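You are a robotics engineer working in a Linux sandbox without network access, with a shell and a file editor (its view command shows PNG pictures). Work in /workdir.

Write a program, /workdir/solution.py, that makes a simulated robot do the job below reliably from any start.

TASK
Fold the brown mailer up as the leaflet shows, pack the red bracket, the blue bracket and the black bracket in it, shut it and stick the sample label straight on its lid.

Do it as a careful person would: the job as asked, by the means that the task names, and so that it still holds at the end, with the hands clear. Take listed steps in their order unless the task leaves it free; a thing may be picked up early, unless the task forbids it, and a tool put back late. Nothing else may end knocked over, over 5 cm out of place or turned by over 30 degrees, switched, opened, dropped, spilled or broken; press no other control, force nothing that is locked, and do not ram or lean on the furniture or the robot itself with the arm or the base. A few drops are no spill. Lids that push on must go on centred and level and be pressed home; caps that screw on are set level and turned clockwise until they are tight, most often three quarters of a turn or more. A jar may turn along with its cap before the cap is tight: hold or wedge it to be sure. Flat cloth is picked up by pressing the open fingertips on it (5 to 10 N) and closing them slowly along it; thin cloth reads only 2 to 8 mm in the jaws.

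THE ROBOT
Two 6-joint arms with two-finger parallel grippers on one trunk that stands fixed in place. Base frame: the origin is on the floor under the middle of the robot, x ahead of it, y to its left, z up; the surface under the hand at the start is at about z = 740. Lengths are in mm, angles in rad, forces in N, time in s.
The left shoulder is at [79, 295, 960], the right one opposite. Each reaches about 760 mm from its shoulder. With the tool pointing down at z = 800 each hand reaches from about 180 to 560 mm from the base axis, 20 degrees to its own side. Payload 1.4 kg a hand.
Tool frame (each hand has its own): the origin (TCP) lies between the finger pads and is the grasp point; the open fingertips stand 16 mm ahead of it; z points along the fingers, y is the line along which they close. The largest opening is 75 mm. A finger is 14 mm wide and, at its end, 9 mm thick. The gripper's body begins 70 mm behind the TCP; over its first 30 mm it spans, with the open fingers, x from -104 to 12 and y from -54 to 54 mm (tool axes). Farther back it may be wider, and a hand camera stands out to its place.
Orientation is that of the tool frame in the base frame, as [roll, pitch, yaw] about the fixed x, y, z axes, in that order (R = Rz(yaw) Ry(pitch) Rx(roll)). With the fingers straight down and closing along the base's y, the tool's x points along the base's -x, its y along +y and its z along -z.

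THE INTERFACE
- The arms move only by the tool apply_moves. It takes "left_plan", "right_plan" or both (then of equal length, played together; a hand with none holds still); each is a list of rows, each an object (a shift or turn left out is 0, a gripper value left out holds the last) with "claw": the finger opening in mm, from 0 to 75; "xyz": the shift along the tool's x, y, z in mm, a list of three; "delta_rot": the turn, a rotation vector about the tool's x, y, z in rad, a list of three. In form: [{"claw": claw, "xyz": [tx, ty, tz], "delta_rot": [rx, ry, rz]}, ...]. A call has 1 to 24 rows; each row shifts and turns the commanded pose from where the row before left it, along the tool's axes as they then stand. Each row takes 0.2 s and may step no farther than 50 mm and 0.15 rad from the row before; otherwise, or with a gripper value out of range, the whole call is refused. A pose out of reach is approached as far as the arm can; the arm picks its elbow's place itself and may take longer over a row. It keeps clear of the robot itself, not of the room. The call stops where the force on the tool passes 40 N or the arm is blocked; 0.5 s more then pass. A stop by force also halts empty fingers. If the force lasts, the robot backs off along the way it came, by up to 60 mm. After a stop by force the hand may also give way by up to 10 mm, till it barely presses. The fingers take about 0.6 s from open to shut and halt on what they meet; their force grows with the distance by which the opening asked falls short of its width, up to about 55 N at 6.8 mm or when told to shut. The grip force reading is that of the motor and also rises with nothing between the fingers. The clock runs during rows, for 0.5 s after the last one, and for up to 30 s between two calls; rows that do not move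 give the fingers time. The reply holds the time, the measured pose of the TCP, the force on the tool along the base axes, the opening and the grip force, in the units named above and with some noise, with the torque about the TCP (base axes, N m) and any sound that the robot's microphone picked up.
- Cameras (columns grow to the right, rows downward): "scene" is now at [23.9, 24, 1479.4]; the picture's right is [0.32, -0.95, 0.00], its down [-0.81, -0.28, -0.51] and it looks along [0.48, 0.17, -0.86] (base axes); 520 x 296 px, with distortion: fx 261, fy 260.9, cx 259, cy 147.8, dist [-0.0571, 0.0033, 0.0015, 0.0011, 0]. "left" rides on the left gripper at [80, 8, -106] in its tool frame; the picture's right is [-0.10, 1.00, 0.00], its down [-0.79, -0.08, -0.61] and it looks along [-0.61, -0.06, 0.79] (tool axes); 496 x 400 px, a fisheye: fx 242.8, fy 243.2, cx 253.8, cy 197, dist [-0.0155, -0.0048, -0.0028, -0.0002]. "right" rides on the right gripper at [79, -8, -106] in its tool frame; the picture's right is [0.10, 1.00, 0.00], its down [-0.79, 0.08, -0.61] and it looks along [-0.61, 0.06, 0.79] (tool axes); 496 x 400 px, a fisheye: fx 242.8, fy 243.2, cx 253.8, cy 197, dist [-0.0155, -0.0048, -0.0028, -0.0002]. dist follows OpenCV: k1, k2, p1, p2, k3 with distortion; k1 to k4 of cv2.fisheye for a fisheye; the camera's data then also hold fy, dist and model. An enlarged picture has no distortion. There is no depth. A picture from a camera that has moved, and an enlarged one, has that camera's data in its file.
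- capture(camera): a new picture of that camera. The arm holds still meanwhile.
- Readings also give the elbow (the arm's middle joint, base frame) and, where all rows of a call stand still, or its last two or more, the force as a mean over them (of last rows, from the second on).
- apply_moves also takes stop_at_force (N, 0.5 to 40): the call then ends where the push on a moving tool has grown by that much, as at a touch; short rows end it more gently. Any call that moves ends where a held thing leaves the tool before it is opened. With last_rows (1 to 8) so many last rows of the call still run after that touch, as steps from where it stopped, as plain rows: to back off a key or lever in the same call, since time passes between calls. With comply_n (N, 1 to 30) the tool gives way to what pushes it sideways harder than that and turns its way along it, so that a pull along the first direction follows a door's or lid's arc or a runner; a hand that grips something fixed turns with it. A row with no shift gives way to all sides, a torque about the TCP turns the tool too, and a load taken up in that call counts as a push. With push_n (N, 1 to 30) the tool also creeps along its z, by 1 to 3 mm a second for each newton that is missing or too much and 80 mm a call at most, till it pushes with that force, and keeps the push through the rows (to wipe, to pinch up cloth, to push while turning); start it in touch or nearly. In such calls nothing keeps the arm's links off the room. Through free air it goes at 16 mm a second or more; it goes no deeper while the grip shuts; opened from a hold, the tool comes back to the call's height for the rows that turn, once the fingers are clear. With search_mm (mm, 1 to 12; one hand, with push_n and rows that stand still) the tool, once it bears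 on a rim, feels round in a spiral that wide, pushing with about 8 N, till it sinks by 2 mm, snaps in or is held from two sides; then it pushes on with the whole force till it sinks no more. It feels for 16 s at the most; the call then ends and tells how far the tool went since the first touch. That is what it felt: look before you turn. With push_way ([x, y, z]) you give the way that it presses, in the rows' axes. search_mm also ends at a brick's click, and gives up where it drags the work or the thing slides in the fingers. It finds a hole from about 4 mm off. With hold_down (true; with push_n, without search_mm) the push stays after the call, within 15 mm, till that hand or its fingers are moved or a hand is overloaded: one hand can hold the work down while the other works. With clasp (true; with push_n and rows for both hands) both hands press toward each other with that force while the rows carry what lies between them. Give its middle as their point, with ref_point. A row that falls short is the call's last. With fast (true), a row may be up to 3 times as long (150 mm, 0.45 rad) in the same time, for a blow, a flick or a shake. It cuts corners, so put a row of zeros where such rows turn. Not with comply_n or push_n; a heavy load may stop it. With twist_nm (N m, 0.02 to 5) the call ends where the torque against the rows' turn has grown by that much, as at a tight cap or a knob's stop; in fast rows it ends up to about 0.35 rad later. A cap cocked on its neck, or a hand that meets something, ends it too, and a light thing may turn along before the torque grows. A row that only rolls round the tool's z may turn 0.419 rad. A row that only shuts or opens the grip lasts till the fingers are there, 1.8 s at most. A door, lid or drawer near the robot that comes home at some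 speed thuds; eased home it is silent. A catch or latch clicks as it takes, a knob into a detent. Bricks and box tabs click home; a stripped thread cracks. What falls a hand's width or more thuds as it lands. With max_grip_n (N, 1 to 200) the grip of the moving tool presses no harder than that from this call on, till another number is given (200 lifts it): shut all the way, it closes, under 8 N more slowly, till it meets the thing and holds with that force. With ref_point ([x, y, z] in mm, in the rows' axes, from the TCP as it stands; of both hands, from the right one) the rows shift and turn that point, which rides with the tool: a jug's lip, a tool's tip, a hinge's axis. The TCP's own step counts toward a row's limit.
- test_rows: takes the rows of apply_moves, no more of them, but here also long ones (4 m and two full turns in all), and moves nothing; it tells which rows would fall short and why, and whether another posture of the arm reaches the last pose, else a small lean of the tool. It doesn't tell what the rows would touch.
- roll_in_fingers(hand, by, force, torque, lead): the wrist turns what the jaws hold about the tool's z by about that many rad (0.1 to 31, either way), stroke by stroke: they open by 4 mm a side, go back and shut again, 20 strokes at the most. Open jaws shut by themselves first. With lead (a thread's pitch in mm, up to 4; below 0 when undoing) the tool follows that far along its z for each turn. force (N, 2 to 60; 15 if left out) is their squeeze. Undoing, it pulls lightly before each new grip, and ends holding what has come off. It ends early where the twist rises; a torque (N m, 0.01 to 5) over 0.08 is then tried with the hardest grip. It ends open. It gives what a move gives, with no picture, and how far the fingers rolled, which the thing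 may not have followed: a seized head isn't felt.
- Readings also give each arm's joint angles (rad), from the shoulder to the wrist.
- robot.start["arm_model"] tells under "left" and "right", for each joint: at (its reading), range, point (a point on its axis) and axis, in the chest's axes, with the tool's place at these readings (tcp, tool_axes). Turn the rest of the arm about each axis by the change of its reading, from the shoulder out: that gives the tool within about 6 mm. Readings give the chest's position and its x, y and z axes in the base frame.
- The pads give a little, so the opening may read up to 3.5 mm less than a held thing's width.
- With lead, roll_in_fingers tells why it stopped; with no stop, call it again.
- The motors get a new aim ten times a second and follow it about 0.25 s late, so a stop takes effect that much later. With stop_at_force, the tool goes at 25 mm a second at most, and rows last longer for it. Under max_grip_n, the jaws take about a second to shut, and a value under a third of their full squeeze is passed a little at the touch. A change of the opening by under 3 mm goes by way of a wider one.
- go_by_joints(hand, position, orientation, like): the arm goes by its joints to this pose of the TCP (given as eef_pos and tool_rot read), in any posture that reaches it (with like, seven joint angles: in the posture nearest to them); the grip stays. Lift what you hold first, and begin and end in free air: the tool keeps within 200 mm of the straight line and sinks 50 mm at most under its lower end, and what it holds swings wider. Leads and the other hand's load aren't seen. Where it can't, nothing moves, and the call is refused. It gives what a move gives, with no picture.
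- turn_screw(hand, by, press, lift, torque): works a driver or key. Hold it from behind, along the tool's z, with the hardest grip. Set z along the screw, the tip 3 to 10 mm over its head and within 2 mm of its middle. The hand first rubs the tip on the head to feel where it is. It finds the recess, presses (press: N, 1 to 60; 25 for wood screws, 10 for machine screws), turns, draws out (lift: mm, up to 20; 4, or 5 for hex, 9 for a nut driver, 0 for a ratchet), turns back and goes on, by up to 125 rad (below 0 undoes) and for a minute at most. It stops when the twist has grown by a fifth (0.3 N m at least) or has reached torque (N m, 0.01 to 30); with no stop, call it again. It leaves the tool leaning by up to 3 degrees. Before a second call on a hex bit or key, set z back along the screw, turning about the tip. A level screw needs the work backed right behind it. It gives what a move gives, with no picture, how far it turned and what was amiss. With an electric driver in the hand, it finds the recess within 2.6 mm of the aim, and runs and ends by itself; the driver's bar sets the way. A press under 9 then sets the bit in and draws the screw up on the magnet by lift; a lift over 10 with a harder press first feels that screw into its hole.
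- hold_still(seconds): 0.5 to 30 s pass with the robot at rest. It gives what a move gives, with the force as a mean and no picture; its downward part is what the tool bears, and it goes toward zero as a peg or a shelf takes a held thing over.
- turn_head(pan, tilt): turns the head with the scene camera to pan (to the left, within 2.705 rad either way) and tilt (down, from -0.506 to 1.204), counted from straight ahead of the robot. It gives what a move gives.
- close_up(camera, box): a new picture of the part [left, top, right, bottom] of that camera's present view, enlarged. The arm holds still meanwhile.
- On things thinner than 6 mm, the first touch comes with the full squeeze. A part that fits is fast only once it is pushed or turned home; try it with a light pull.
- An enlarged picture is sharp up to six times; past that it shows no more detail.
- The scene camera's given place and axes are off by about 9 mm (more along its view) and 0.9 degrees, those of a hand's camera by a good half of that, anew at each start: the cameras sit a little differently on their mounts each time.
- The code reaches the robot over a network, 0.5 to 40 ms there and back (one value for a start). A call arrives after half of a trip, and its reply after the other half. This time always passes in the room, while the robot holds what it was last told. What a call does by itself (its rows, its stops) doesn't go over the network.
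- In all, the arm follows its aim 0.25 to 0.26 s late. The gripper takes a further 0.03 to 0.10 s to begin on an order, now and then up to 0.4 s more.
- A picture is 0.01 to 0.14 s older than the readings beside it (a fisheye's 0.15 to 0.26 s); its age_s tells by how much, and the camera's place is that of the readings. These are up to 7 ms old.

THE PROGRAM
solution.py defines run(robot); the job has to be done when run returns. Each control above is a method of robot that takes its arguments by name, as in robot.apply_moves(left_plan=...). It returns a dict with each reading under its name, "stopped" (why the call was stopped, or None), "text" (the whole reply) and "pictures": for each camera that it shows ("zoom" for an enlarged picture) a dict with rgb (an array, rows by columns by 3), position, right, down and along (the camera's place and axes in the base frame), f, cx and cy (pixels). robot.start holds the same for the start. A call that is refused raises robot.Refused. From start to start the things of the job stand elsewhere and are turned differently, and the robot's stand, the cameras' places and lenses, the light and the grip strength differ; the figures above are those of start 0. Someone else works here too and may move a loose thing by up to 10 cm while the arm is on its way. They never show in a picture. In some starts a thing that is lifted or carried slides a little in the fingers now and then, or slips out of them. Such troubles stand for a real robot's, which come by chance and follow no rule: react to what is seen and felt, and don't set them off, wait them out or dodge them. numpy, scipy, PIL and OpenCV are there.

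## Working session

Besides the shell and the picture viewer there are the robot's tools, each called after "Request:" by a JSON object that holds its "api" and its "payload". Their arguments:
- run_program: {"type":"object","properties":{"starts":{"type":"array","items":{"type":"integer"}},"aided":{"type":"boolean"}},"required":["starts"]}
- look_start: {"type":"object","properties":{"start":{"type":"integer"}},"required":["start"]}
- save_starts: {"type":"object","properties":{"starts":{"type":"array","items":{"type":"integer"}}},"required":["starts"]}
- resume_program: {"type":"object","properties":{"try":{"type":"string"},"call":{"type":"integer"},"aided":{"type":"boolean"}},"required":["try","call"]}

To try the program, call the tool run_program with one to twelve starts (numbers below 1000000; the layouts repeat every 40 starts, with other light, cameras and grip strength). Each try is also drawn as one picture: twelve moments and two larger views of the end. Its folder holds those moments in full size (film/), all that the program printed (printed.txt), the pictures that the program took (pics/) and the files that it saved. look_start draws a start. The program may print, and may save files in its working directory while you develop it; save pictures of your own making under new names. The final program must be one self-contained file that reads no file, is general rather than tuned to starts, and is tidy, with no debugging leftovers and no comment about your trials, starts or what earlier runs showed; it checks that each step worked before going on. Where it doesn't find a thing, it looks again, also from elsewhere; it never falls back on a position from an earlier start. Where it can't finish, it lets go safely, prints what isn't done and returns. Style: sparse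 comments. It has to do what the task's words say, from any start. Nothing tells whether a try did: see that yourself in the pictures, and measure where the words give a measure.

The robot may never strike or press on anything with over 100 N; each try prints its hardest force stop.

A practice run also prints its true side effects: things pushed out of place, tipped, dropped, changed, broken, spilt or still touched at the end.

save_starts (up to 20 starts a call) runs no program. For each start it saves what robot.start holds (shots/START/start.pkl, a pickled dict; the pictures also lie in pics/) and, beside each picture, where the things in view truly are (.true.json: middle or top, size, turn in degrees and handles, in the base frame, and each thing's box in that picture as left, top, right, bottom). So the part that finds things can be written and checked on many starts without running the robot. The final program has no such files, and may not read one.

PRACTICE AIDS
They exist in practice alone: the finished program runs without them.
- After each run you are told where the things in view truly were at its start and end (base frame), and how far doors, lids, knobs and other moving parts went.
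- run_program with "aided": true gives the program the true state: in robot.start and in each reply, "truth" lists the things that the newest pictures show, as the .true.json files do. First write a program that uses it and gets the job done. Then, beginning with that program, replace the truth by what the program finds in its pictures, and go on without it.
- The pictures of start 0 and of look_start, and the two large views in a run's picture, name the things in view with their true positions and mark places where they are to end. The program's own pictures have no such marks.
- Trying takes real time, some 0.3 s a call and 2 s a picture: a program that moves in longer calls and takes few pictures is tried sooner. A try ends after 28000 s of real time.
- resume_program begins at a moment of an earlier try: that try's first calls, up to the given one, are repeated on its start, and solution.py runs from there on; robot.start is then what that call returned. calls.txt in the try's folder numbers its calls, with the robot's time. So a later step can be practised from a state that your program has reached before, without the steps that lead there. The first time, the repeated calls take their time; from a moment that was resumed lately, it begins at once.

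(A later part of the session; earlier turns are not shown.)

```bash
cd /workdir; cat src/g_ways.py | sed -n 1,330p
```

```text
# ---------------------------------------------------------------- attitudes and contacts

def attitude(camera, toward=0, tilt=0):
    """Fingers down with the camera standing out to one bearing, then pointed toward another (degrees)."""
    return tipped(Z, toward) @ tipped(-Y, tilt) @ tipped(Z, np.subtract(camera, toward) - 180) @ DOWN


def options(*values):
    """Every combination of the values, as one array for each of them."""
    return vec(*product(*values)).T


def attitudes(cameras, towards, tilts):
    return attitude(*vec(*[(c, a, t) for c in cameras for t in tilts for a in (towards if t else [0])]).T)


ATTITUDES = attitudes(range(0, 360, 18), range(0, 360, 20), (0, 12, 23, 33, 43))
STEEPNESS = (1 + ATTITUDES[:, 2, 2]) * 4
LEVEL = np.concatenate([attitudes((a, a + 180), [a], (8, 18, 26, 34, 42)) for a in range(0, 360, 15)])


def xyz(x, y, z):
    return np.stack(np.broadcast_arrays(x, y, z), -1).astype(float)


def tip_at(r, point, tip=TIP):
    """Poses with these attitudes that have a point of the tool at a point."""
    return stack(r, point - (r @ tip[..., None])[..., 0])


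def tip_corners(r, claw):
    return vec(*[(x, s * (claw / 2 + y), 16) for x in (-6, 8) for y in (0, 9) for s in (-1, 1)]) @ r.swapaxes(-1, -2)


def touching(r, claw, point, push):
    """Poses with the fingertips centred on a point as they come up to it along push."""
    tips = tip_corners(r, claw)
    middle = tips.mean(-2)
    return stack(r, point - middle - push * ((tips - middle[..., None, :]) @ push).max(-1)[..., None])


def standing(r, claw, point, push=0 * Z):
    """As touching, but with the fingertips' lowest corner at the point's height."""
    poses = touching(r, claw, point, push)
    poses[..., 2, 3] = point[..., 2] - tip_corners(r, claw)[..., 2].min(-1)
    return poses


def on_edge(r, point, y):
    """Poses with the lower end of a fingertip's edge, at the tool's y, on a point."""
    return tip_at(r, point, xyz(np.where(r[..., 2, 0] > 0.05, -6, np.where(r[..., 2, 0] < -0.05, 8, 1)), y, 16))


def gripping(panel, point, slant=0, flip=1):
    """Poses with the tips closed on a point of a panel's frame, slanted in its plane toward its y."""
    r = tipped(Z, slant) @ np.c_[-Y, Z, -X] @ tipped(Z, 90 - 90 * np.asarray(flip))
    return panel @ tip_at(r, point)


def toward(r, direction):
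    """+1 where the tool's y has a part along a direction, else -1."""
    return np.sign(r[..., 1] @ direction)


# ---------------------------------------------------------------- ways to raise the front and back walls

WALL = LID_Y - WALL_Y
SPRING = 0.58  # the share of a fold that a crease keeps


def prying(box, hand):
    """One finger stands on the base while the other presses on the front wall's edge and rolls up with it."""
    rolls = (14,) if box.angles["front"] < 4 else (18, 22, 26, 30, 34)
    x, slant, camera, roll = options((-66, -44, 44, 66), (-28, -14, 0, 14, 28), (0, 180), rolls)
    ways = Ways(hand, np.abs(slant) / 7 + np.abs(x) / 40 - roll / 3)
    upright = tipped(Y, slant) @ attitude(camera)

    def pose(angle, claw):
        return box.pose @ on_edge(tipped(-X, angle) @ upright, xyz(x, 21 - WALL_Y, CARD),
                                  toward(upright, Y) * (claw / 2 + 9))

    ways.pose, ways.roll, ways.heel = pose, roll, xyz(1, toward(upright, Y) * 42, 16)
    ways.add(shifted(pose(0, 75), Z * 40), 75)
    for angle, claw in ((0, 75), (roll / 2, 64), (roll, 56)):
        ways.add(pose(angle, claw), claw)
    return ways


def scooping(box, hand):
    """One finger slips under the raised front wall; the jaws shut and swing it upright."""
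    tilts = [t for t in (44, 36, 28, 20, 12, 4) if 55 <= t + box.angles["front"] <= 98] or [44]
    x, slant, camera, tilt = options((-68, -52, -36, 36, 52, 68), (-40, -27, -14, 0, 14, 27, 40), (0, 180), tilts)
    ways = Ways(hand, np.abs(slant) / 7 + np.abs(x) / 40 + (max(tilts) - tilt) / 6)
    upright = tipped(Y, slant) @ attitude(camera)
    r, angle = tipped(X, tilt) @ upright, rad(box.angles["front"])
    low = np.maximum(9 * np.sin(rad(tilt)), WALL * np.sin(angle) - 22)
    y = -WALL_Y - WALL * np.cos(angle) + (WALL * np.sin(angle) - low) * np.tan(rad(tilt))
    for out, back, claw in ((11, 60, 30), (11, 14, 30), (10, 0, 30), (-1, 0, 30), (-1, 0, 8)):
        ways.add(box.pose @ backed(on_edge(r, xyz(x, y - out, low), -toward(upright, Y) * claw / 2), back), claw)
    for lean in (tilt, tilt / 2, 0 * tilt):
        point = xyz(x, -WALL_Y, MID) + (WALL - 16) * xyz(0, -np.sin(rad(lean)), np.cos(rad(lean)))
        ways.add(box.pose @ tip_at(tipped(X, lean) @ upright, point), 0)
    return ways


def pinning(box, hand, spots, claw, folds, inward):
    """The open fingertips press the mailer to the bench, with the hand as far to its own side as may be."""
    s = SIDES[hand]
    poses = np.concatenate([standing(LEVEL, claw, vec(s * x, y, CARD)) for x, y in spots])
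    tips = np.abs(spread(poses, xyz(1, (-claw / 2 - 5, claw / 2 + 5), 16))).max(1)
    poses = poses[(tips[:, 0] < max(x for x, _ in spots) + 30) & (tips[:, 1] < 46 + 25 * (box.angles["back"] < 20))]
    aside = (s * spread(poses, hand_points(claw))[..., 0]).min(1)
    poses, aside = poses[aside > -40], aside[aside > -40]
    ways = Ways(hand, (s * poses[:, 0, 3] * inward - np.minimum(aside, 90) * 0.5) / 3)
    cloud = np.concatenate([box.bent(angles).raised() for angles in [{}] + folds])
    ways.add(box.pose @ backed(poses, 40), claw, cloud)
    ways.add(box.pose @ poses, claw, cloud, push=-14 * Z)
    return ways


def sweeping(box, hand):
    """The closed fingers push the front wall over toward the base."""
    ways, start = Weave(hand, STEEPNESS), box.angles["front"]
    rest, r = box.raised(chain("front")), box.pose[:3, :3] @ ATTITUDES
    for k, angle in enumerate([start] * 3 + [a for a in (70, 90, 110, 125, 137) if a > start + 10] + [147]):
        bent = box.bent({"front": angle})
        push, own = bent.frame("front")[:3, 2], bent.cloud(chain("front"))
        point = at(bent.frame("front"), (43, SIDES[hand] * 22, -MID))
        poses, near = touching(r, 0, point - push * 12 * (k < 2), push), np.linalg.norm(own - point, axis=1) < 35
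        ways.add(backed(poses, 50 * (k == 0)), 0, np.r_[rest, own[~near] + push * 4], own[near],
                 17 * unit(push - Z) if angle == 147 else push * np.clip(0.5 * k - 1, 0, 2))
    return ways


def carrying(box, hand, name="front"):
    """A grip on a standing wall from above."""
    y, slant, flip = options((-58, -28, 28, 58), (-40, -22, 0, 22, 40), (1, -1))
    ways = Ways(hand, np.abs(slant) / 10 + np.abs(y) / 20)
    poses, rest = gripping(box.frame(name), xyz(38, y, 0), slant, flip), box.cloud(but=[name])
    ways.add(backed(poses, 45), 26, rest)
    ways.add(poses, 26, rest)
    return ways


def heeled(box, side, angle=15):
    """The blank tilted about its far rear rim, so that the back ear on one side stands off the bench."""
    s = SIDES[side]
    return box.moved(box.pose @ hinge(vec(-s * END_X, 50.8, 0), unit([0.4 * s, 0.92, 0]), -s * rad(angle)))


def heeling(box, side):
    ways = carrying(box, other(side))
    poses = ways.steps[1][0]
    tilted = heeled(box, side)
    poses = tilted.pose @ inv(box.pose) @ poses
    ways.add(poses, 0)
    ways.add(backed(poses, 55), 30)
    ways.cost = ways.cost + SIDES[side] * (inv(box.pose) @ ways.steps[1][0])[:, 0, 3] / 15
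    return ways


# The back wall's fold, the base's pitch, the held ear's fold, and the push downward.
RAISE = ((0, 25, 0, 0), (30, 25, 0, 0), (60, 22, 0, 0), (90, 17, 0, 0), (110, 15, 0, 0), (124, 12, 0, 0))
CRUSH = ((135, 6, -10, 1), (142, 2, -22, 2), (149, 0, -32, 3), (130, 8, -20, 0))
RELAX = ((115, 14, -18, 0), (100, 14, -14, 0), (86, 10, -10, 0))


def pitched(box, back, pitch):
    return box.bent({"back": back}).moved(box.pose @ hinge(vec(0, -WALL_Y, 0), X, rad(pitch)))


def levering(box, side):
    """The flat back ear is the handle by which the back wall is folded against the bench."""
    s, ear = SIDES[side], side + " back ear"
    slant, = options((22, 25, 28, 32))
    ways = Ways(side, np.abs(slant - 28) / 3)

    def grip(state, angle):
        return gripping(state.bent({ear: angle}).frame(ear), vec(29, 16 * s, 0), slant * s, s)

    first = grip(heeled(box, side), 12) if box.angles["back"] < 30 else grip(box, box.angles[ear])
    ways.add(backed(first, 60), 60)
    ways.add(first, 60)
    for back, pitch, angle, force in tuple(row for row in RAISE if row[0] > box.angles["back"] - 5) + CRUSH + RELAX:
        ways.add(grip(pitched(box, back, pitch), angle), 0, push=-Z * force)
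    ways.add(backed(ways.steps[-1][0], 50), 24)
    return ways


def crushing(box, hand):
    """The closed fingers bear down on the back wall while the other hand holds it folded over."""
    r = box.pose[:3, :3] @ attitudes(range(0, 360, 24), range(0, 360, 45), (0, 14, 28))
    ways = Ways(hand, (1 + r[:, 2, 2]) * 12)
    for (back, pitch, *_), force, off in zip(RAISE[-1:] * 2 + CRUSH + CRUSH[-1:], (0, 0, 3, 8, 14, 0, 0), (50, 4, 0, 0, 0, 4, 50)):
        bent = pitched(box, back, pitch)
        push, wall = bent.frame("back")[:3, 2], bent.cloud(["back"])
        point = at(bent.frame("back"), (41, -SIDES[hand] * 30, -MID)) + off * unit(Z - push)
        ways.add(touching(r, 0, point, push), 0, bent.raised(["back"]), wall, force * unit(push - Z))
    return ways


# ---------------------------------------------------------------- ways to close a side

def tucking(box, side, name, last=143):
    """The closed fingers sweep an ear in, low above the base."""
    ways, start = Weave(side, STEEPNESS), box.angles[name]
    rest, r = box.raised([name]), box.pose[:3, :3] @ ATTITUDES
    for k, angle in enumerate([start] * 3 + [a for a in (30, 60, 90, 115, 132) if a > start + 10] + [last]):
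        bent = box.bent({name: angle})
        push, own = unit(bent.frame(name)[:3, 2] * (1, 1, 0)), bent.cloud([name])
        point = at(bent.frame(name), (np.interp(angle, (0, 60), (43, 39)), 0, -MID))
        point[2] = TABLE + np.interp(angle, (100, 135), (12, 6))
        poses = standing(r, 0, point - push * 8 * (k < 2), push)
        ways.add(backed(poses, 50 * (k == 0)), 0, np.r_[rest, own[own[:, 2] > point[2] + 30] + push * 4], own,
                 push * min(0.3 * k, 1.2) * (k > 1))
    return ways


EARS = {side: [side + " front ear", side + " back ear"] for side in SIDES}


def flap(side):
    return chain(side + " outer")


# The trailing finger's place (x, z), the opening, the pushes inward and down.
CURL = ((229, 22, 75, 0, 0), (228, 0, 75, 0, 5), (207, 0, 75, 2.5, 6), (213, 0, 75, 10, 4), (211, 16, 75, 10, 0),
        (205, 31, 75, 9, 0), (194, 44, 66, 7, 0), (178, 52, 50, 4, 0), (160, 54, 32, 2, 0), (142, 48, 26, 1.5, 0),
        (175, 52, 55, 0, 0), (197, 54, 72, 0, 0), (200, 100, 72, 0, 0))


def curling(box, side, effort=1.0):
    """One finger's pad walks the side flap's end up and in, which breaks its upper creases."""
    s = SIDES[side]
    lean, = options((15, 24, 33))
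    ways, r = Ways(side, lean / 6), tipped(X, lean) @ tipped(Y, s * 5) @ attitude(-90)
    inward, rest = -s * box.pose[:3, 0], box.raised(flap(side))
    for x, z, claw, force, down in CURL:
        ways.add(box.pose @ tip_at(r, vec(s * x, -3, z), vec(8, toward(r[0], s * X) * claw / 2, 16)), claw,
                 rest if x > 170 else NOTHING, push=inward * force * effort - Z * down)
    return ways


def lifting(box, side):
    """A grip on the inner wall lifts the outer one, which breaks its crease."""
    s = SIDES[side]
    slant, = options((20, 30, 40))
    ways, inward = Ways(side, np.abs(slant - 28) / 4), -s * box.pose[:3, 0]

    def grip(outer, slope):
        bent = box.bent({side + " outer": outer, side + " top": slope - outer - 3, side + " inner": 3})
        return gripping(bent.frame(side + " inner"), vec(30, -5 * s, 0), -slant * s, s)

    start, slope = box.angles[side + " outer"], np.clip(sum(box.angles[name] for name in flap(side)), 50, 80)
    ways.add(backed(grip(start, slope), 50), 45)
    ways.add(grip(start, slope), 45)
    for outer, slope in ((max(20, start), 64), (max(40, start), 68), (60, 74), (72, 80)):
        ways.add(grip(outer, slope), 0, push=3 * (Z * np.cos(rad(outer)) + inward * np.sin(rad(outer))))
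    ways.add(grip(40, 66), 0)
    ways.add(backed(grip(40, 66), 45), 40)
    return ways


def nudging(box, side, wall):
    """The closed fingers push a leaning wall upright from outside; the back wall by a wing of its lid."""
    s, start = SIDES[side], box.angles[wall]
    name, spot, past = ("front", (43, s * 60, -MID), 3) if wall == "front" else (side + " wing", (36, s * 6, -MID), 8)
    ways, r = Weave(side, STEEPNESS), box.pose[:3, :3] @ ATTITUDES
    for angle, back, ahead, force in ((start, 50, -14, 0), (start, 0, -14, 0), (94, 0, past, 1)):
        bent = box.bent({wall: angle})
        push, point, cloud = bent.frame(name)[:3, 2], at(bent.frame(name), spot), bent.raised()
        near = np.linalg.norm(cloud - point, axis=1) < 40
        poses = backed(touching(r, 0, point + push * ahead, push), back)
        ways.add(poses, 0, cloud[~near] + push * max(ahead, 0), cloud[near] + push * max(ahead, 0), push * force)
    return ways


# The trailing finger's place (x, z), the opening, the leans outward and forward, the pushes inward and down.
ROLL = ((230, 70, 70, 42, 20, 0, 0), (230, 17, 70, 42, 20, 0, 0), (200, 16, 70, 42, 18, 0, 0),
        (165, 16, 70, 42, 15, 0.5, 0), (139, 24, 62, 42, 15, 0.5, 0), (112, 40, 50, 42, 15, 0.5, 0),
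        (96, 44, 50, 42, 18, 0.5, 0), (96, 44, 50, 30, 22, 0.5, 0), (96, 44, 50, 18, 28, 0.5, 1),
        (96, 40, 47, 8, 30, 0.5, 2), (96, 33, 41, 3, 30, 0.5, 3), (96, 24, 31, 2, 30, 0.5, 2),
        (96, 13, 24, 0, 30, 0.5, 1))
CLICK = ((97, 9, 11, -4, 30, 0, 0), (99, 12, 24, -2, 30, 0, 0), (99, 30, 24, -3, 30, 0, 0), (99, 30, 12, -6, 30, 0, 0),
         (97, 14, 12, -6, 30, 0, 8), (99, 12, 24, -2, 30, 0, 0))
LEAVE = ((104, 22, 60, 0, 30, 0, 0), (108, 84, 60, 0, 30, 0, 0))


def clamping(box, side):
    """A light grip on a finished side wall."""
    s = SIDES[side]
    y, slant, flip = options((-36, -24, -8, 8), (12, 18, 24, 30, 36, 44), (1, -1))
    ways, wall = Ways(side, np.abs(y) / 12 + slant / 24), flap(side) + EARS[side]
    poses = box.pose @ tip_at(tipped(X, slant) @ attitude(-90 * flip), xyz(s * 90, y, 20))
    ways.add(backed(poses, 60), 30, box.raised(wall))
    ways.add(poses, 30, box.raised(wall))
    ways.grip = 6.5
    return ways


def seating(box, side):
    """The closed fingertips press on the top of a rolled wall."""
    forward, lean = options((10, 20, 30, 40), (0, 12))
    ways, s = Ways(side, forward / 10 + lean / 4), SIDES[side]
    poses = box.pose @ standing(tipped(X, forward) @ tipped(Y, s * lean) @ attitude(-90), 0, vec(s * 90, -6, 61))
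    for up, force in ((30, 0), (0, 0), (0, 16), (0, 0), (30, 0)):
        ways.add(shifted(poses, Z * up), 0, box.raised(flap(side) + EARS[side]), push=-Z * force)
    return ways


def rolling(box, side):
    """One finger raises the outer wall while the other rolls the inner wall over it."""
    s = SIDES[side]
    extra, = options((0, 5, 10))
    ways = Ways(side, extra / 3)
    for x, z, claw, lean, forward, force, down in ROLL + CLICK + LEAVE:
        r = tipped(X, forward + extra) @ tipped(Y, s * lean) @ attitude(-90)
        y = -np.tan(rad(30)) * max(z - 44, 0) * (x < 200)
        ways.add(box.pose @ tip_at(r, vec(s * x, y, z), vec(8, toward(r[0], s * X) * claw / 2, 16)), claw,
                 push=-s * box.pose[:3, 0] * force - Z * down)
    return ways


# ---------------------------------------------------------------- ways to fold and shut the lid

def lid_attitudes(box, side, slant, swing, flip):
    """Fingers pointing inward along the lid's plane and closing across it."""
    s = SIDES[side]
```

```bash
cd /workdir; cat src/b_rig.py src/c_box.py
```

```text
# ---------------------------------------------------------------- the robot

DOWN = np.diag([-1.0, 1.0, -1.0])


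class Eye:
    """What a camera's true mount (error[:6]) and lens (error[6:9]) have beyond the given ones."""

    def __init__(self, pic):
        self.pic = {k: v for k, v in pic.items() if k != "rgb"}
        self.tone = bench_tone(pic)
        self.nominal = np.eye(4)
        self.error = np.zeros(9)
        self.tips = [None, None]

    def corrected(self, pic, error=None):
        scale, du, dv = (self.error if error is None else error)[6:9]
        zoom = pic["f"] / self.pic["f"]
        return dict(pic, f=pic["f"] * (1 + scale), fy=pic.get("fy", pic["f"]) * (1 + scale),
                    cx=pic["cx"] + du * zoom, cy=pic["cy"] + dv * zoom)


class Rig:
    """Moves both hands along true poses and keeps track of what they were told."""

    def __init__(self, robot):
        self.robot = robot
        self.arms = {h: Arm(h, robot.start) for h in HANDS}
        self.last, self.clicks = robot.start, 0
        self.eyes = {name: Eye(pic) for name, pic in robot.start["pictures"].items()}
        for hand, arm in self.arms.items():
            self.eyes[hand].nominal = inv(arm.fk(arm.q)) @ camera_pose(robot.start["pictures"][hand])

    def __getitem__(self, hand):
        return self.arms[hand]

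    def call(self, name, **args):
        reply = getattr(self.robot, name)(**args)
        if "left_eef_pos" in reply:
            self.last = reply
            for arm in self.arms.values():
                arm.note(reply)
        self.clicks += sum(line.count("click") for line in reply["text"].splitlines() if line.startswith("heard"))
        return reply

    def wait(self, seconds):
        self.call("hold_still", seconds=seconds)

    def send(self, rows):
        """One call of rows, each a dict hand -> (commanded pose, opening)."""
        plans = {}
        for hand in rows[0]:
            arm = self[hand]
            plans[hand + "_plan"] = plan = []
            for pose, arm.claw in (row[hand] for row in rows):
                step = inv(arm.command) @ pose
                shift, turn = step[:3, 3].round(1), rotvec(step[:3, :3]).round(3)
                plan.append({"xyz": shift.tolist(), "delta_rot": turn.tolist(), "claw": float(np.clip(arm.claw, 0, 75))})
                arm.command = arm.command @ frame(rot(turn), shift)
        return self.heed(self.call("apply_moves", **plans))

    def heed(self, reply):
        """Notes what a stop, or a pose not reached, has done to the commanded poses."""
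        for hand, arm in self.arms.items():
            short = re.search(hand + r" hand out of reach.*?: row ([\d, ]+)\(.*?short by ([\d.]+) mm and ([\d.]+) rad", reply["text"])
            if short:
                arm.astray += len(short[1].split(",")) * (1 + float(short[2]) + 60 * float(short[3]))
            if reply["stopped"]:
                arm.command, arm.astray = arm.read, 0.0
        return reply

    def play(self, rows, restore=True):
        """Plays rows, and takes them up again where card has merely slid out of the fingers.
        Any stop relaxes both arms, so an idle hand has its push restored."""
        holds = {hand: (arm.command, arm.claw) for hand, arm in self.arms.items()}
        moving, slips = list(rows[0]), 0
        while rows:
            batch, here = [], {hand: self[hand].command for hand in rows[0]}
            for row in rows:
                count = int(max(max(np.divide(gap(here[h], row[h][0]), (49, 0.147))) for h in row)) + 1
                batch += [{h: (blend(here[h], row[h][0], (k + 1) / count), row[h][1]) for h in row} for k in range(count)]
                here = {h: row[h][0] for h in row}
            reply, rows = self.send(batch[:24]), batch[24:]
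            why = reply["stopped"] or ("a hand fell short" if max(self[hand].astray for hand in here) > 25 else "")
            if "left the tool" in why and slips < 4:
                done = int(re.search(r"in row (\d+)", reply["text"])[1])
                rows, slips = [dict(holds, **row) for row in batch[done - 1:]], slips + 1
            elif why:
                for hand in moving:
                    self[hand].forget()
                idle = {hand: hold for hand, hold in holds.items() if hand not in moving}
                if reply["stopped"] and idle and restore:
                    self.play([idle], False)
                raise (Stopped if reply["stopped"] else Failed)(why)

    def move(self, step=25.0, turn=0.12, rest=0, **ways):
        """ways: hand -> leg or legs; a leg is a true pose, or (pose, opening), or (pose, opening, push)."""
        ways = {h: w if isinstance(w, list) else [w] for h, w in ways.items()}
        rows, here = [], {h: (self[h].aim, self[h].claw, self[h].push) for h in ways}
        for k in range(max(map(len, ways.values()))):
            goals = {}
            for hand, way in ways.items():
                leg = way[min(k, len(way) - 1)]
                leg = leg if isinstance(leg, tuple) else (leg,)
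                goals[hand] = leg + (None, here[hand][1], np.zeros(3))[len(leg):]
            count = int(np.ceil(max(max(*np.divide(gap(here[h][0], goals[h][0]), (step, turn)), 1,
                                        np.linalg.norm(goals[h][2] - here[h][2]) / 4) for h in ways)))
            for s in np.arange(1, count + 1) / count:
                rows.append({})
                for hand in ways:
                    (a, ca, fa), (b, cb, fb) = here[hand], goals[hand]
                    rows[-1][hand] = self[hand].order(blend(a, b, s), fa + s * (fb - fa)), ca + s * (cb - ca)
            here = goals
        self.play(rows + rows[-1:] * rest)

    def go(self, hand, legs, step=6.0, turn=0.07, rest=1):
        self.move(step, turn, rest, **{hand: legs})

    def strive(self, hand, legs, *pace, **more):
        """As go, for legs that bear on something. Tells whether the arm got through."""
        try:
            self.go(hand, legs, *pace, **more)
        except Stopped:
            return False
        return True

    def press(self, hand, leg, *pace, **more):
        """A leg that ends in a hard push; if that stops the arm, it is tried more gently."""
        pose, claw, push = leg
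        if not any(self.strive(hand, (pose, claw, push * share), *pace, **more) for share in (1, 0.7, 0.45)):
            raise Stopped("the %s arm is held up" % hand)

    def settle(self, hand):
        """After a move through free air: allows for where the arm has come to rest."""
        arm = self[hand]
        arm.bias = np.clip(arm.bias + 0.8 * (arm.q - arm.want), -0.025, 0.025)

    def jump(self, hand, pose):
        arm = self[hand]
        q = arm.solve(pose)
        order = arm.fk(q)
        reply = self.call("go_by_joints", hand=hand, position=order[:3, 3].tolist(),
                          orientation=Rotation.from_matrix(order[:3, :3]).as_euler("xyz").tolist(),
                          like=np.insert(q, 2, 0).tolist())
        arm.command, arm.astray, arm.bias = order, 0.0, np.zeros(6)
        self.heed(reply)
        arm.forget()

    def grip(self, hand, claw, rest=1):
        self.play([{hand: (self[hand].command, claw)}] * (1 + rest))

    def look(self, camera, box=None):
        if box is None:
            pic = self.call("capture", camera=camera)["pictures"][camera]
        else:
            pic = self.call("close_up", camera=camera, box=[int(b) for b in box])["pictures"]["zoom"]
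        eye = self.eyes[camera]
        base = camera_pose(pic) if camera == "scene" else self[camera].pose @ eye.nominal
        view = View(eye.corrected(pic), base @ nudge(eye.error), eye.tone)
        view.raw, view.camera = pic, camera
        return view


# ---------------------------------------------------------------- the mailer

CARD = 3.0
MID = CARD / 2
WALL_X, WALL_Y, EAR_X, WING_X = 93.4, 56.6, 90.2, 82.6
TOP_X, INNER_X, END_X = 151.4, 158.2, 213.8
LID_Y, TUCK_Y, END_Y = 114.5, 224.6, 277.0
SIDES = {"left": -1, "right": 1}


def both(half):
    return np.array(half + [(-x, y) for x, y in half[::-1] if x], float)


class Panel:
    """One stiff piece of the blank. Its frame sits on its crease, with x pointing across it and z inward."""

    def __init__(self, parent, origin, bearing, outline):
        self.parent = parent
        self.seat = flat(*origin, rad(bearing), MID)
        outline = np.array(outline, float)
        area = np.sum(outline[:, 0] * np.roll(outline[:, 1], -1) - outline[:, 1] * np.roll(outline[:, 0], -1))
        outline = outline if area > 0 else outline[::-1]
        self.outline = at(inv(self.seat), np.c_[outline, np.full(len(outline), MID)])
        self.length = self.outline[:, 0].max()
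        corners = self.outline[:, :2].astype(np.float32)
        grid = np.mgrid[8:self.length:14, -98:99:14].reshape(2, -1).T
        inside = [p for p in grid if cv2.pointPolygonTest(corners, tuple(map(float, p)), True) > 3]
        rim = [a + (b - a) * s for a, b in zip(corners, np.roll(corners, -1, 0))
               for s in np.arange(0, 1, 1 / np.ceil(np.linalg.norm(b - a) / 8))]
        self.points = np.pad(np.array(rim + inside), ((0, 0), (0, 1)))
        self.rim = self.points[:len(rim)]


def cut_panels():
    notch = [(0, -103.3), (5.5, -104.8), (9.5, -108.8), (11, -114.3)]
    ear = vec((90.2, 60), (138, 60), (142, 64), (142, 96.8), (117.5, 110.8), (90.2, 112.5))
    wing = vec((82.6, 117.7), (92.3, 119.2), (102.6, 125.6), (114.7, 138.7), (130.8, 164.3), (130.8, 201.2),
               (82.6, 217.6))
    tuck = [(77.1, TUCK_Y), (77.1, 253), (76.1, 260.7), (72.2, 268.4), (64.7, 274.5), (54.5, END_Y)]
    inner = [(53.9, INNER_X), (50.8, END_X), (41, END_X), (39.5, 216.5), (20, 216.5), (18.5, END_X)]
    panels = {
        "base": Panel(None, (0, 0), 0, both([(WALL_X, -WALL_Y), (WALL_X, WALL_Y)])),
        "front": Panel("base", (0, -WALL_Y), -90, both(notch + [(EAR_X, -114.3), (EAR_X, -WALL_Y)])),
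        "back": Panel("base", (0, WALL_Y), 90, both([(EAR_X, WALL_Y), (EAR_X, LID_Y)])),
        "lid": Panel("back", (0, LID_Y), 90, both([(WING_X, LID_Y), (WING_X, TUCK_Y)])),
        "tuck": Panel("lid", (0, TUCK_Y), 90, both(tuck))}
    for side, s in SIDES.items():
        bearing = 90 - 90 * s
        for name, parent, x, half in (("outer", "base", WALL_X, [(58.2, WALL_X), (58.2, TOP_X)]),
                                      ("top", side + " outer", TOP_X, [(53.9, TOP_X), (53.9, INNER_X)]),
                                      ("inner", side + " top", INNER_X, inner)):
            panels[side + " " + name] = Panel(parent, (s * x, 0), bearing, both(half)[:, ::-1] * (s, 1))
        panels[side + " front ear"] = Panel("front", (s * EAR_X, -80), bearing, ear * (s, -1))
        panels[side + " back ear"] = Panel("back", (s * EAR_X, 80), bearing, ear * (s, 1))
        panels[side + " wing"] = Panel("lid", (s * WING_X, 182), bearing, wing * (s, 1))
    return panels


PANELS = cut_panels()


def chain(name):
    """A panel and all that hang on it."""
    names = [name]
    for child, panel in PANELS.items():
        if panel.parent in names:
            names.append(child)
    return names


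def folded(degrees):
    return stack(tipped(-Y, degrees), 0 * X)


class Box:
    """Where the mailer's base lies and how far each crease is folded, in degrees."""

    def __init__(self, pose, angles=None):
        self.pose = pose
        self.angles = dict(dict.fromkeys(list(PANELS)[1:], 0.0), **(angles or {}))
        self.frames = {}

    def crease(self, name):
        """The panel's frame as it would be with its crease flat."""
        panel = PANELS[name]
        if panel.parent is None:
            return self.pose @ panel.seat
        return self.frame(panel.parent) @ inv(PANELS[panel.parent].seat) @ panel.seat

    def frame(self, name):
        if name not in self.frames:
            self.frames[name] = self.crease(name) @ folded(self.angles.get(name, 0))
        return self.frames[name]

    def bent(self, angles):
        return Box(self.pose, dict(self.angles, **angles))

    def moved(self, pose):
        return Box(pose, self.angles)

    def cloud(self, names=PANELS, but=()):
        return np.concatenate([at(self.frame(name), PANELS[name].points) for name in names if name not in but])

    def raised(self, but=()):
        points = self.cloud(but=but)
        return points[points[:, 2] > TABLE + 12]
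```

```bash
cd /workdir; cat src/f_plan.py
```

```text
# ---------------------------------------------------------------- the hand's bulk

AMPLE = 28  # gaps are not told apart beyond this


class Block:
    """A convex piece of the hand, from its rectangular sections (z, x from, x to, y from, y to)."""

    def __init__(self, *sections):
        corners = vec(*[(x, y, z) for z, x0, x1, y0, y1 in sections for x in (x0, x1) for y in (y0, y1)])
        self.corners = corners
        self.faces = np.unique(ConvexHull(corners).equations.round(5), axis=0).astype(np.float32)
        edges = [(k, k ^ bit) for k in range(len(corners)) for bit in (1, 2)] + list(enumerate(range(4, len(corners))))
        points = np.concatenate([np.linspace(corners[a], corners[b], 2 + int(np.ptp(corners[[a, b]], axis=0).max() / 38))
                                 for a, b in edges])
        self.points = points[np.unique((points / 13).round(), axis=0, return_index=True)[1]]

    def distance(self, points):
        """The least gap to each of a stack of clouds, given as (x, y, z) by clouds by points."""
        low, high = self.corners.min(0) - AMPLE, self.corners.max(0) + AMPLE
        near = np.logical_and.reduce([(p > a) & (p < b) for p, a, b in zip(points, np.float32(low), np.float32(high))])
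        found = np.full(near.shape, AMPLE, np.float32)
        found[near] = (self.faces[:, :3] @ points[:, near] + self.faces[:, 3:]).max(0)
        return found.min(1)


FINGER = [Block((16, -6, 8, 0, 9), (0, -22, 8, 0, 10), (-32, -56, 8, 0, 17)),
          Block((-32, -56, 8, 0, 17), (-50, -90, 8, 0, 26), (-66, -90, 8, 0, 28))]
BODY = [Block((-58, -92, 10, -44, 44), (-70, -104, 12, -54, 54), (-126, -102, 11, -56, 56)),
        Block((-96, 0, 100, -28, 28), (-140, 0, 108, -28, 28)),
        Block((-120, -80, -8, -36, 36), (-205, -84, -4, -40, 40))]

# Balls (x, y, z, radius) that stand for the hand, the two wrist links and the forearm.
BALLS = [vec(*b) for b in (
    [(-6, -3, -77, 19), (-66, 6, -68, 11), (-98, -35, -100, 8), (-100, 35, -98, 6), (-50, -35, -97, 9),
     (-44, 39, -99, 9), (-18, -54, -113, 6), (-12, 35, -97, 8), (-44, 4, -146, 34), (91, 0, -124, 10), (39, 2, -124, 4)],
    [(-2, 0, 2, 38), (66, 0, -9, 39)],
    [(0, -28, 13, 35), (2, 31, 12, 33), (68, 0, 83, 37), (-29, 0, 37, 9)],
    [(-53, 0, 0, 32), (-121, 0, 0, 29)])]
RADII = np.concatenate(BALLS)[:, 3]
LINKS = slice(len(BALLS[0]), None)
NOTHING = np.zeros((0, 3))


def spread(poses, points):
    """Where points of the tool are at each of a stack of poses."""
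    return points @ poses[..., :3, :3].swapaxes(-1, -2) + poses[..., None, :3, 3]


def hand_points(claw):
    finger = np.concatenate([b.points for b in FINGER]) + Y * claw / 2
    return np.concatenate([finger, finger * (1, -1, 1)] + [b.points for b in BODY])


def balls(arm, poses):
    q = arm.ik(inv(arm.shoulder(arm.error)) @ poses)
    bearing, pitch, fore = -arm.side * q[..., 0], q[..., 1:4].sum(-1), q[..., 1:3].sum(-1) - CROOK
    out = np.stack([np.cos(bearing), np.sin(bearing), 0 * bearing], -1)
    pivot = np.cross(Z, out)
    link = np.sin(pitch)[..., None] * out + np.cos(pitch)[..., None] * Z
    along = np.sin(fore)[..., None] * out + np.cos(fore)[..., None] * Z
    swing = np.cross(link, pivot)
    x, y, z, p = np.moveaxis(poses[..., :3, :], -1, 0)
    wrist = p + WRIST[0] * x + WRIST[2] * z
    frames = [(p, x, y, z), (wrist, swing, np.cross(z, swing), z),
              (wrist - 74 * link, swing, pivot, link), (wrist - 74 * link, along, pivot, np.cross(along, pivot))]
    return np.concatenate([o[..., None, :] + b[:, :3] @ np.stack(axes, -2) for b, (o, *axes) in zip(BALLS, frames)], -2)


def posture(arm):
    """An arm's balls where the robot takes it to be, and where it is told to be."""
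    return balls(arm, np.array([arm.fk(arm.q), arm.command]))


def as_read(arm, poses):
    return arm.fk(arm.solve(poses))


def apart(a, b):
    """The least gap between each of the arm postures a and all of the postures b."""
    b = b[np.isfinite(b).all((1, 2))]
    b, radii = b.reshape(-1, 3), np.tile(RADII, len(b))
    squares = (a * a).sum(-1)[..., None] + (b * b).sum(-1) - 2 * a @ b.T
    return ((np.sqrt(np.maximum(squares, 0)) - radii).min(-1, initial=999) - RADII).min(-1)


def gaps(poses, claw, cloud):
    """How far the fingers, and the rest of the hand, stay from a cloud at each of the poses."""
    found, cloud = np.full((2, len(poses)), 99.0), np.float32(np.c_[cloud, np.ones(len(cloud))].T)
    for first in range(0, len(poses) if cloud.size else 0, 64):
        points = np.float32(np.linalg.inv(poses[first:first + 64])[:, :3].swapaxes(0, 1)) @ cloud
        found[1, first:first + 64] = np.min([b.distance(points) for b in BODY], 0)
        points[1] = np.abs(points[1]) - claw / 2
        found[0, first:first + 64] = np.min([b.distance(points) for b in FINGER], 0)
    return found


# ---------------------------------------------------------------- what stands about

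class Bench:
    """The bench's front edge, and blocks (pose of the middle, half sizes) around all that must not be touched."""

    def __init__(self):
        self.front = 0.0
        self.blocks = {}

    def put(self, name, pose, xs, ys, zs):
        limits = vec(xs, ys, zs)
        self.blocks[name] = pose @ frame(p=limits.mean(1)), np.ptp(limits, axis=1) / 2

    def without(self, *names):
        bench = Bench()
        bench.front, bench.blocks = self.front, {name: block for name, block in self.blocks.items() if name not in names}
        return bench

    def solids(self, *names):
        return [np.maximum(at(pose, half * vec(*product((-1, 1), repeat=3))), (-9999, -9999, TABLE))
                for name, (pose, half) in self.blocks.items() if name in names]

    def distance(self, points, radii=0.0, but=()):
        """The least gap to the blocks for each of a stack of point sets."""
        least, points = np.full(len(points), 50.0), np.ascontiguousarray(np.moveaxis(points, -1, 0), np.float32)
        low, high = points.min(2).T - np.max(radii) - 50, points.max(2).T + np.max(radii) + 50
        for name, (pose, half) in self.blocks.items():
            extent = np.abs(pose[:3, :3]) @ half
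            near = ((low < pose[:3, 3] + extent) & (high > pose[:3, 3] - extent)).all(1)
            if name not in but and near.any():
                local = np.tensordot(np.float32(pose[:3, :3].T), points[:, near] - np.float32(pose[:3, 3, None, None]), 1)
                beyond = np.abs(local) - np.float32(half[:, None, None])
                found = np.sqrt((np.maximum(beyond, 0) ** 2).sum(0)) + np.minimum(beyond.max(0), 0)
                least[near] = np.minimum(least[near], (found - radii).min(1))
        return least


def trunk_gap(points):
    x, y, z = np.moveaxis(points, -1, 0)
    return np.minimum(*[np.hypot(np.maximum(a, 0), np.maximum(b, 0)) + np.minimum(np.maximum(a, b), 0)
                        for a, b in ((x - 166, z - 864), (x - 88, np.minimum(np.abs(y) - 240, z - 1000)))])


def reach(arm, poses):
    """How far, in mm, each pose is from the limits of the arm's reach."""
    q = arm.solve(poses)
    free = np.minimum(np.minimum(arm.margin(q), 2.5 - q[..., 2]) * 150, 64 * (q[..., 2] - CROOK) ** 2) - 3
    return np.where(free > 0, free, -99)


def told(arm, poses, pushes):
    """Where the arm has to be told to go to press at these poses, and how far that stretches it."""
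    q = np.nan_to_num(arm.solve(poses))
    more = arm.strain(q, pushes)
    stretch = arm.stretch(q, q + more)
    return arm.truly(q + more / np.maximum(stretch, 1)[:, None]), stretch


def postures(arm, legs):
    """The postures that an arm will pass through, or be told to, along legs."""
    poses, _, pushes = map(np.array, zip(*legs))
    return balls(arm, as_read(arm, np.r_[poses, told(arm, poses, pushes)[0]]))


def leeway(arm, bench, poses, claw, mate=None, but=(), push=0 * Z):
    """The least room that each pose leaves to the arm's limits, the trunk, the clutter and the other arm."""
    free = reach(arm, poses)
    k = np.flatnonzero(free > 0)
    if len(k):
        b, hand = balls(arm, poses[k]), spread(poses[k], hand_points(claw))
        found = [free[k], bench.distance(hand, 4, but), bench.distance(b[:, LINKS], RADII[LINKS] + 4)]
        stances = [(poses[k], b, hand)]
        if np.abs(push).max() > 3:
            orders, stretch = told(arm, poses[k], np.broadcast_to(push, (len(poses), 3))[k])
            found.append(125 - 100 * stretch)
            stances.append((orders, balls(arm, orders), spread(orders, hand_points(claw))))
        for stance, b, hand in stances:
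            found += [(trunk_gap(b) - RADII).min(1), trunk_gap(hand).min(1)]
            if mate is not None:
                found.append(0.7 * apart(balls(arm, as_read(arm, stance)), mate) - 4)
        free[k] = np.nan_to_num(np.min(found, 0), nan=-99)
    return free


def elbow_room(poses, claw, cloud, touched):
    """The least room that each pose leaves to the bench top and the mailer. The fingers may meet `touched`."""
    upper = hand_points(claw)
    free = (poses[:, 2, :3] @ upper[upper[:, 2] < -20].T).min(1) + poses[:, 2, 3] - TABLE
    k = np.flatnonzero(free > -5)
    fingers, body = gaps(poses[k], claw, touched)
    free[k] = np.min([free[k], body, np.where(fingers > 0, 99, 12 + 4 * fingers), *gaps(poses[k], claw, cloud)], 0)
    return free


def link_room(arm, poses, cloud):
    """The least room that the wrist and forearm leave to the mailer."""
    centres, cloud = balls(arm, poses)[:, LINKS], cloud[cloud[:, 2] > TABLE + 40][::2]
    squares = (centres * centres).sum(-1)[..., None] + (cloud * cloud).sum(-1) - 2 * centres @ cloud.T
    return (np.sqrt(np.abs(squares.min(-1, initial=1e4))) - RADII[LINKS]).min(1)


# ---------------------------------------------------------------- choosing among ways to move

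class Ways:
    """Ways for a hand to do one thing: each step has a stack of tool poses, one for each way."""

    def __init__(self, hand, cost=0.0, but=()):
        self.hand, self.cost, self.but, self.steps, self.grip = hand, cost, but, [], 0
        self.helper, self.together = None, slice(None)

    def helped(self, helper, together=slice(None)):
        """Names ways for the other hand, one of which has to fit in beside these steps."""
        self.helper, self.together = helper, together
        return self

    def add(self, poses, claw, cloud=NOTHING, touched=NOTHING, push=0 * Z):
        self.steps.append((poses, claw, cloud, touched, push))

    def rooms(self, arm, bench, mate, steps):
        free = np.full(len(steps[0][0]), 99.0)
        for poses, claw, _, _, push in steps:
            k = np.flatnonzero(free > -12)
            free[k] = np.minimum(free[k], leeway(arm, bench, poses[k], claw, mate, self.but, push))
        for poses, claw, cloud, touched, _ in steps:
            k = np.flatnonzero(free > -12)
            free[k] = np.min([free[k], elbow_room(poses[k], claw, cloud, touched), link_room(arm, poses[k], cloud) + 3], 0)
        return free

    def straying(self, near):
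        """A cost for starting away from where the hand is."""
        return 0 if near is None else np.minimum(np.linalg.norm((self.steps[0][0] - near) * (20, 20, 20, 0.1), axis=(1, 2)), 6)

    def scores(self, free, near=None):
        return np.minimum(free, 8) + np.minimum(free, 24) / 4 + 3 * np.minimum(free, 0) - self.cost - self.straying(near)

    def shared(self, rig, bench, steps, helping, free, order):
        """The room that is left to both hands, for the first few ways of an order."""
        left = np.full(len(free), -99.0)
        for k in order:
            if free[k] > left.max() < 10:
                mate = postures(rig[self.hand], [(poses[k], claw, push) for poses, claw, _, _, push in steps[self.together]])
                left[k] = min(free[k], self.helper.rooms(rig[self.helper.hand], bench, mate, helping).max())
        return left

    def choose(self, rig, bench, mate=None, near=None):
        """Notes the best way's number, legs, room and score."""
        free = self.rooms(rig[self.hand], bench, mate, self.steps)
        if self.helper:
            free = self.shared(rig, bench, self.steps, self.helper.steps, free, np.argsort(-self.scores(free, near))[:12])
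        scores = self.scores(free, near)
        self.way = k = np.argmax(scores)
        self.room, self.score = free[k], scores[k]
        self.legs = [(poses[k], claw, push) for poses, claw, _, _, push in self.steps]
        return self

    def groups(self):
        return [self.steps]

    @cached_property
    def sample(self):
        """Some of the ways that keep clear of the mailer itself."""
        samples = []
        for steps in self.groups():
            order, own = np.random.default_rng(0).permutation(len(steps[0][0])), np.zeros(0)
            while len(own) < len(order) and (own >= 4).sum() < 48:
                some = order[len(own):len(own) + 256]
                own = np.r_[own, np.min([elbow_room(poses[some], *more[:3]) for poses, *more in steps], 0)]
            samples.append(order[:len(own)][own >= min(own.max() - 4, 4)][:48])
        return samples

    def placed(self, rig, bench, shifts, floor):
        """The room of the best way, with the mailer moved by each of the shifts."""
        least = np.full(len(shifts), 99.0)
        for steps, good in zip(self.groups(), self.sample):
            best = np.full(len(shifts), -99.0)
            for some in np.split(good, [6]):
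                live = np.flatnonzero((least > floor) & (best < np.minimum(least, 18)))
                free = np.full((len(live), len(some)), 99.0)
                for check in (lambda poses, *_: reach(rig[self.hand], poses),
                              lambda poses, claw, push: leeway(rig[self.hand], bench, poses, claw, None, self.but, push)):
                    for poses, claw, _, _, push in steps:
                        n, k = np.nonzero(free > np.maximum(best[live], floor)[:, None])
                        free[n, k] = np.minimum(free[n, k], check(shifts[live[n]] @ poses[some[k]], claw,
                                                                  shifts[live[n], :3, :3] @ push))
                best[live] = np.maximum(best[live], free.max(1, initial=-99))
            least = np.minimum(least, best)
        for n in np.flatnonzero(least > floor) if self.helper else ():
            steps, helping = self.sampled(shifts[n]), self.helper.sampled(shifts[n])
            free = self.rooms(rig[self.hand], bench, None, steps)
            least[n] = self.shared(rig, bench, steps, helping, free, np.argsort(-free)[:4]).max()
        return least

    def sampled(self, shift):
        return [(shift @ poses[self.sample[0]], claw, NOTHING, NOTHING, shift[:3, :3] @ push) for poses, claw, _, _, push in self.steps]


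class Weave(Ways):
    """A motion whose steps may each be taken in an attitude of its own."""

    def groups(self):
        return [[step] for step in self.steps]

    def choose(self, rig, bench, mate=None, near=None):
        arm = rig[self.hand]
        frees = [self.rooms(arm, bench, mate, steps) for steps in self.groups()]
        total, before, trail = np.zeros(1), None, []
        for (poses, *_), free in zip(self.steps, frees):
            cost = np.maximum(16 - free, 0) ** 2 / 16 + self.cost + (0 if trail else self.straying(near))
            keep = np.argsort(cost)[:260]
            q = np.nan_to_num(arm.ik(poses[keep]), nan=9)
            turning = np.zeros(len(q)) if before is None else ((before[:, None] - q) ** 2 * (4, 2, 2, 2, 2, 1)).sum(-1)
            sums = total[:, None] + 8 * turning
            total, before = sums.min(0) + cost[keep], q
            trail.append((keep, sums.argmin(0)))
        k, picks = total.argmin(), []
        for keep, came in trail[::-1]:
            picks.insert(0, keep[k])
            k = came[k]
        self.room = self.score = min(free[k] for free, k in zip(frees, picks))
        self.legs = [(poses[k], claw, push) for (poses, claw, _, _, push), k in zip(self.steps, picks)]
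        return self


PLACES = np.array([flat(x, y, rad(yaw)) for x in range(300, 541, 20) for y in range(-120, 341, 25)
                   for yaw in range(-160, -29, 10)])
MISSES = np.array([flat(5 * x, 5 * y, rad(1.5 * x * y), 0) for x in (-1, 1) for y in (-1, 1)])


def distances(places, pose):
    """How far places lie from a pose, in mm, with turning counted in."""
    return np.linalg.norm((places - pose) * (110, 110, 0, 1), axis=(-2, -1))


def footing(bench, box, shifts):
    """The mailer's room among the clutter, and that of its base on the bench."""
    corners = spread(shifts, at(box.pose, list(product((-WALL_X, WALL_X), (-WALL_Y, WALL_Y), [0]))))
    cloud = box.cloud()
    cloud = cloud[np.unique((cloud / 36).round(), axis=0, return_index=True)[1]]
    cloud = spread(shifts, cloud)
    return np.min([corners[..., 0].min(1) - bench.front + 20, bench.distance(cloud, 6), trunk_gap(cloud).min(1)], 0)


def rate_places(rig, bench, places, states, needs, floor=0):
    """The least room that a stretch of work leaves if the mailer lies at each of the places."""
    shifts = places @ inv(states[0].pose)
    free = np.full(len(places), 99.0)
    for rate in ([lambda s, b=b: footing(bench, b, s) for b in states]
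                 + [lambda s, w=w: w.placed(rig, bench, s, floor) for w in needs]):
        k = np.flatnonzero(free > floor)
        if len(k):
            free[k] = np.minimum(free[k], rate(shifts[k]))
    return free


def slide(bench, box, place):
    """Poses along which the mailer can be slid to a place, and the room lacking on them."""
    middle = frame(p=at(inv(box.pose), box.cloud().mean(0)) * (1, 1, 0))
    start, end = (vec(*(t @ middle)[:2, 3], 200 * (wrap(yaw_of(t) + 1) - 1)) for t in (box.pose, place))
    rng, best = np.random.default_rng(0), (-np.inf,)
    for attempt in range(300):
        vias = [start + (end - start) * s + rng.normal(size=3) * 70 for s in np.sort(rng.random(min(attempt, 1 + attempt % 2)))]
        stations = [start] + vias + [end]
        line = np.concatenate([[start]] + [np.linspace(a, b, 2 + int(np.linalg.norm(b - a) / 22))[1:]
                                           for a, b in zip(stations, stations[1:])])
        poses = stack(turns(line[:, 2:] / 200 * Z), xyz(line[:, 0], line[:, 1], TABLE)) @ inv(middle)
        free = footing(bench, box, poses @ inv(box.pose))
        steps = np.arange(len(free))
        room = (free - np.min([free[0] + steps - 2, free[-1] + steps[::-1] - 2, 0 * steps + 8], 0)).min()
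        best = max(best, (min(room, 0) - len(poses) / 20, poses, room), key=lambda b: b[0])
        if best[2] >= 0 and (attempt == 0 or attempt > 60):
            break
    return best[1:]


# ---------------------------------------------------------------- through free air

def lifted(arm, pose, height):
    """Joints for a posture that high above a pose, drawn in toward the shoulder as far as need be."""
    inward = unit((arm.points[0] - pose[:3, 3]) * (1, 1, 0))
    q = arm.solve(np.array([shifted(pose, Z * height + inward * s) for s in np.arange(0, 200, 10)]))
    q = q[np.argmax(q[:, 2] > 0.7)] if (q[:, 2] > 0.7).any() else arm.q
    return np.clip(q, arm.limits[:, 0] + 0.08, arm.limits[:, 1] - 0.08)


def route(arm, bench, goal, claw, cloud, mate, but=(), high=False):
    """Tool poses along straight joint motions that keep clear of everything, and the room lacking on them."""
    start, end = arm.solve(arm.aim), arm.solve(goal)
    start = start if arm.margin(start) > 0 else arm.q
    if arm.margin(end) < 0:
        raise Failed("a pose is out of the %s arm's reach" % arm.hand)
    rng, rest, best = np.random.default_rng(0), arm.solve(home_pose(arm)), (-np.inf, None)
    heights = [(0, 0), (40, 40), (100, 40), (40, 100), (100, 100), (160, 160), (220, 220)]
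    for attempt in range(70):
        up, down = heights[attempt % 7]
        vias = [lifted(arm, arm.aim, up), lifted(arm, goal, down)] if up else []
        if attempt >= 7:
            middle = (start + end) / 2 if attempt % 2 else rest
            via = middle + rng.normal(size=6) * (0.2, 0.25, 0.25, 0.3, 0.35, 0.5) * (attempt > 20)
            vias.insert(len(vias) // 2, np.clip(via, arm.limits[:, 0] + 0.1, arm.limits[:, 1] - 0.1))
        stations = [start] + vias + [end]
        q = np.concatenate([np.linspace(a, b, 2 + int(np.abs((b - a) * (18, 18, 14, 11, 11, 11)).max()))[1:]
                            for a, b in zip(stations, stations[1:])])
        poses = arm.truly(q)
        ends = np.minimum(np.arange(len(q)) + 1, np.arange(len(q))[::-1])
        wanted, widest = np.minimum(ends * 6 - 4, 22), max(claw, arm.claw)
        score = (leeway(arm, bench, poses, widest, mate, but) - np.minimum(wanted, 14))[:-1].min(initial=9)
        if score > best[0]:
            free = np.min([elbow_room(poses, widest, cloud, NOTHING), elbow_room(poses, claw, cloud, NOTHING),
                           link_room(arm, poses, cloud), spread(poses, hand_points(widest))[..., 2].min(1) - TABLE,
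                           (backed(poses, -85)[:, 2, 3] - TABLE - 60) if high else 99 + 0 * ends], 0)
            best = max(best, (min(score, (free - wanted)[:-1].min(initial=9)), q), key=lambda b: b[0])
        if best[0] >= (0 if attempt < 14 else -5):
            break
    return [arm.truly(q) for q in best[1][:-1]] + [goal], best[0]


def home_pose(arm):
    return frame(attitude(180, 0, 22), (310, arm.side * 335, 1050))
```

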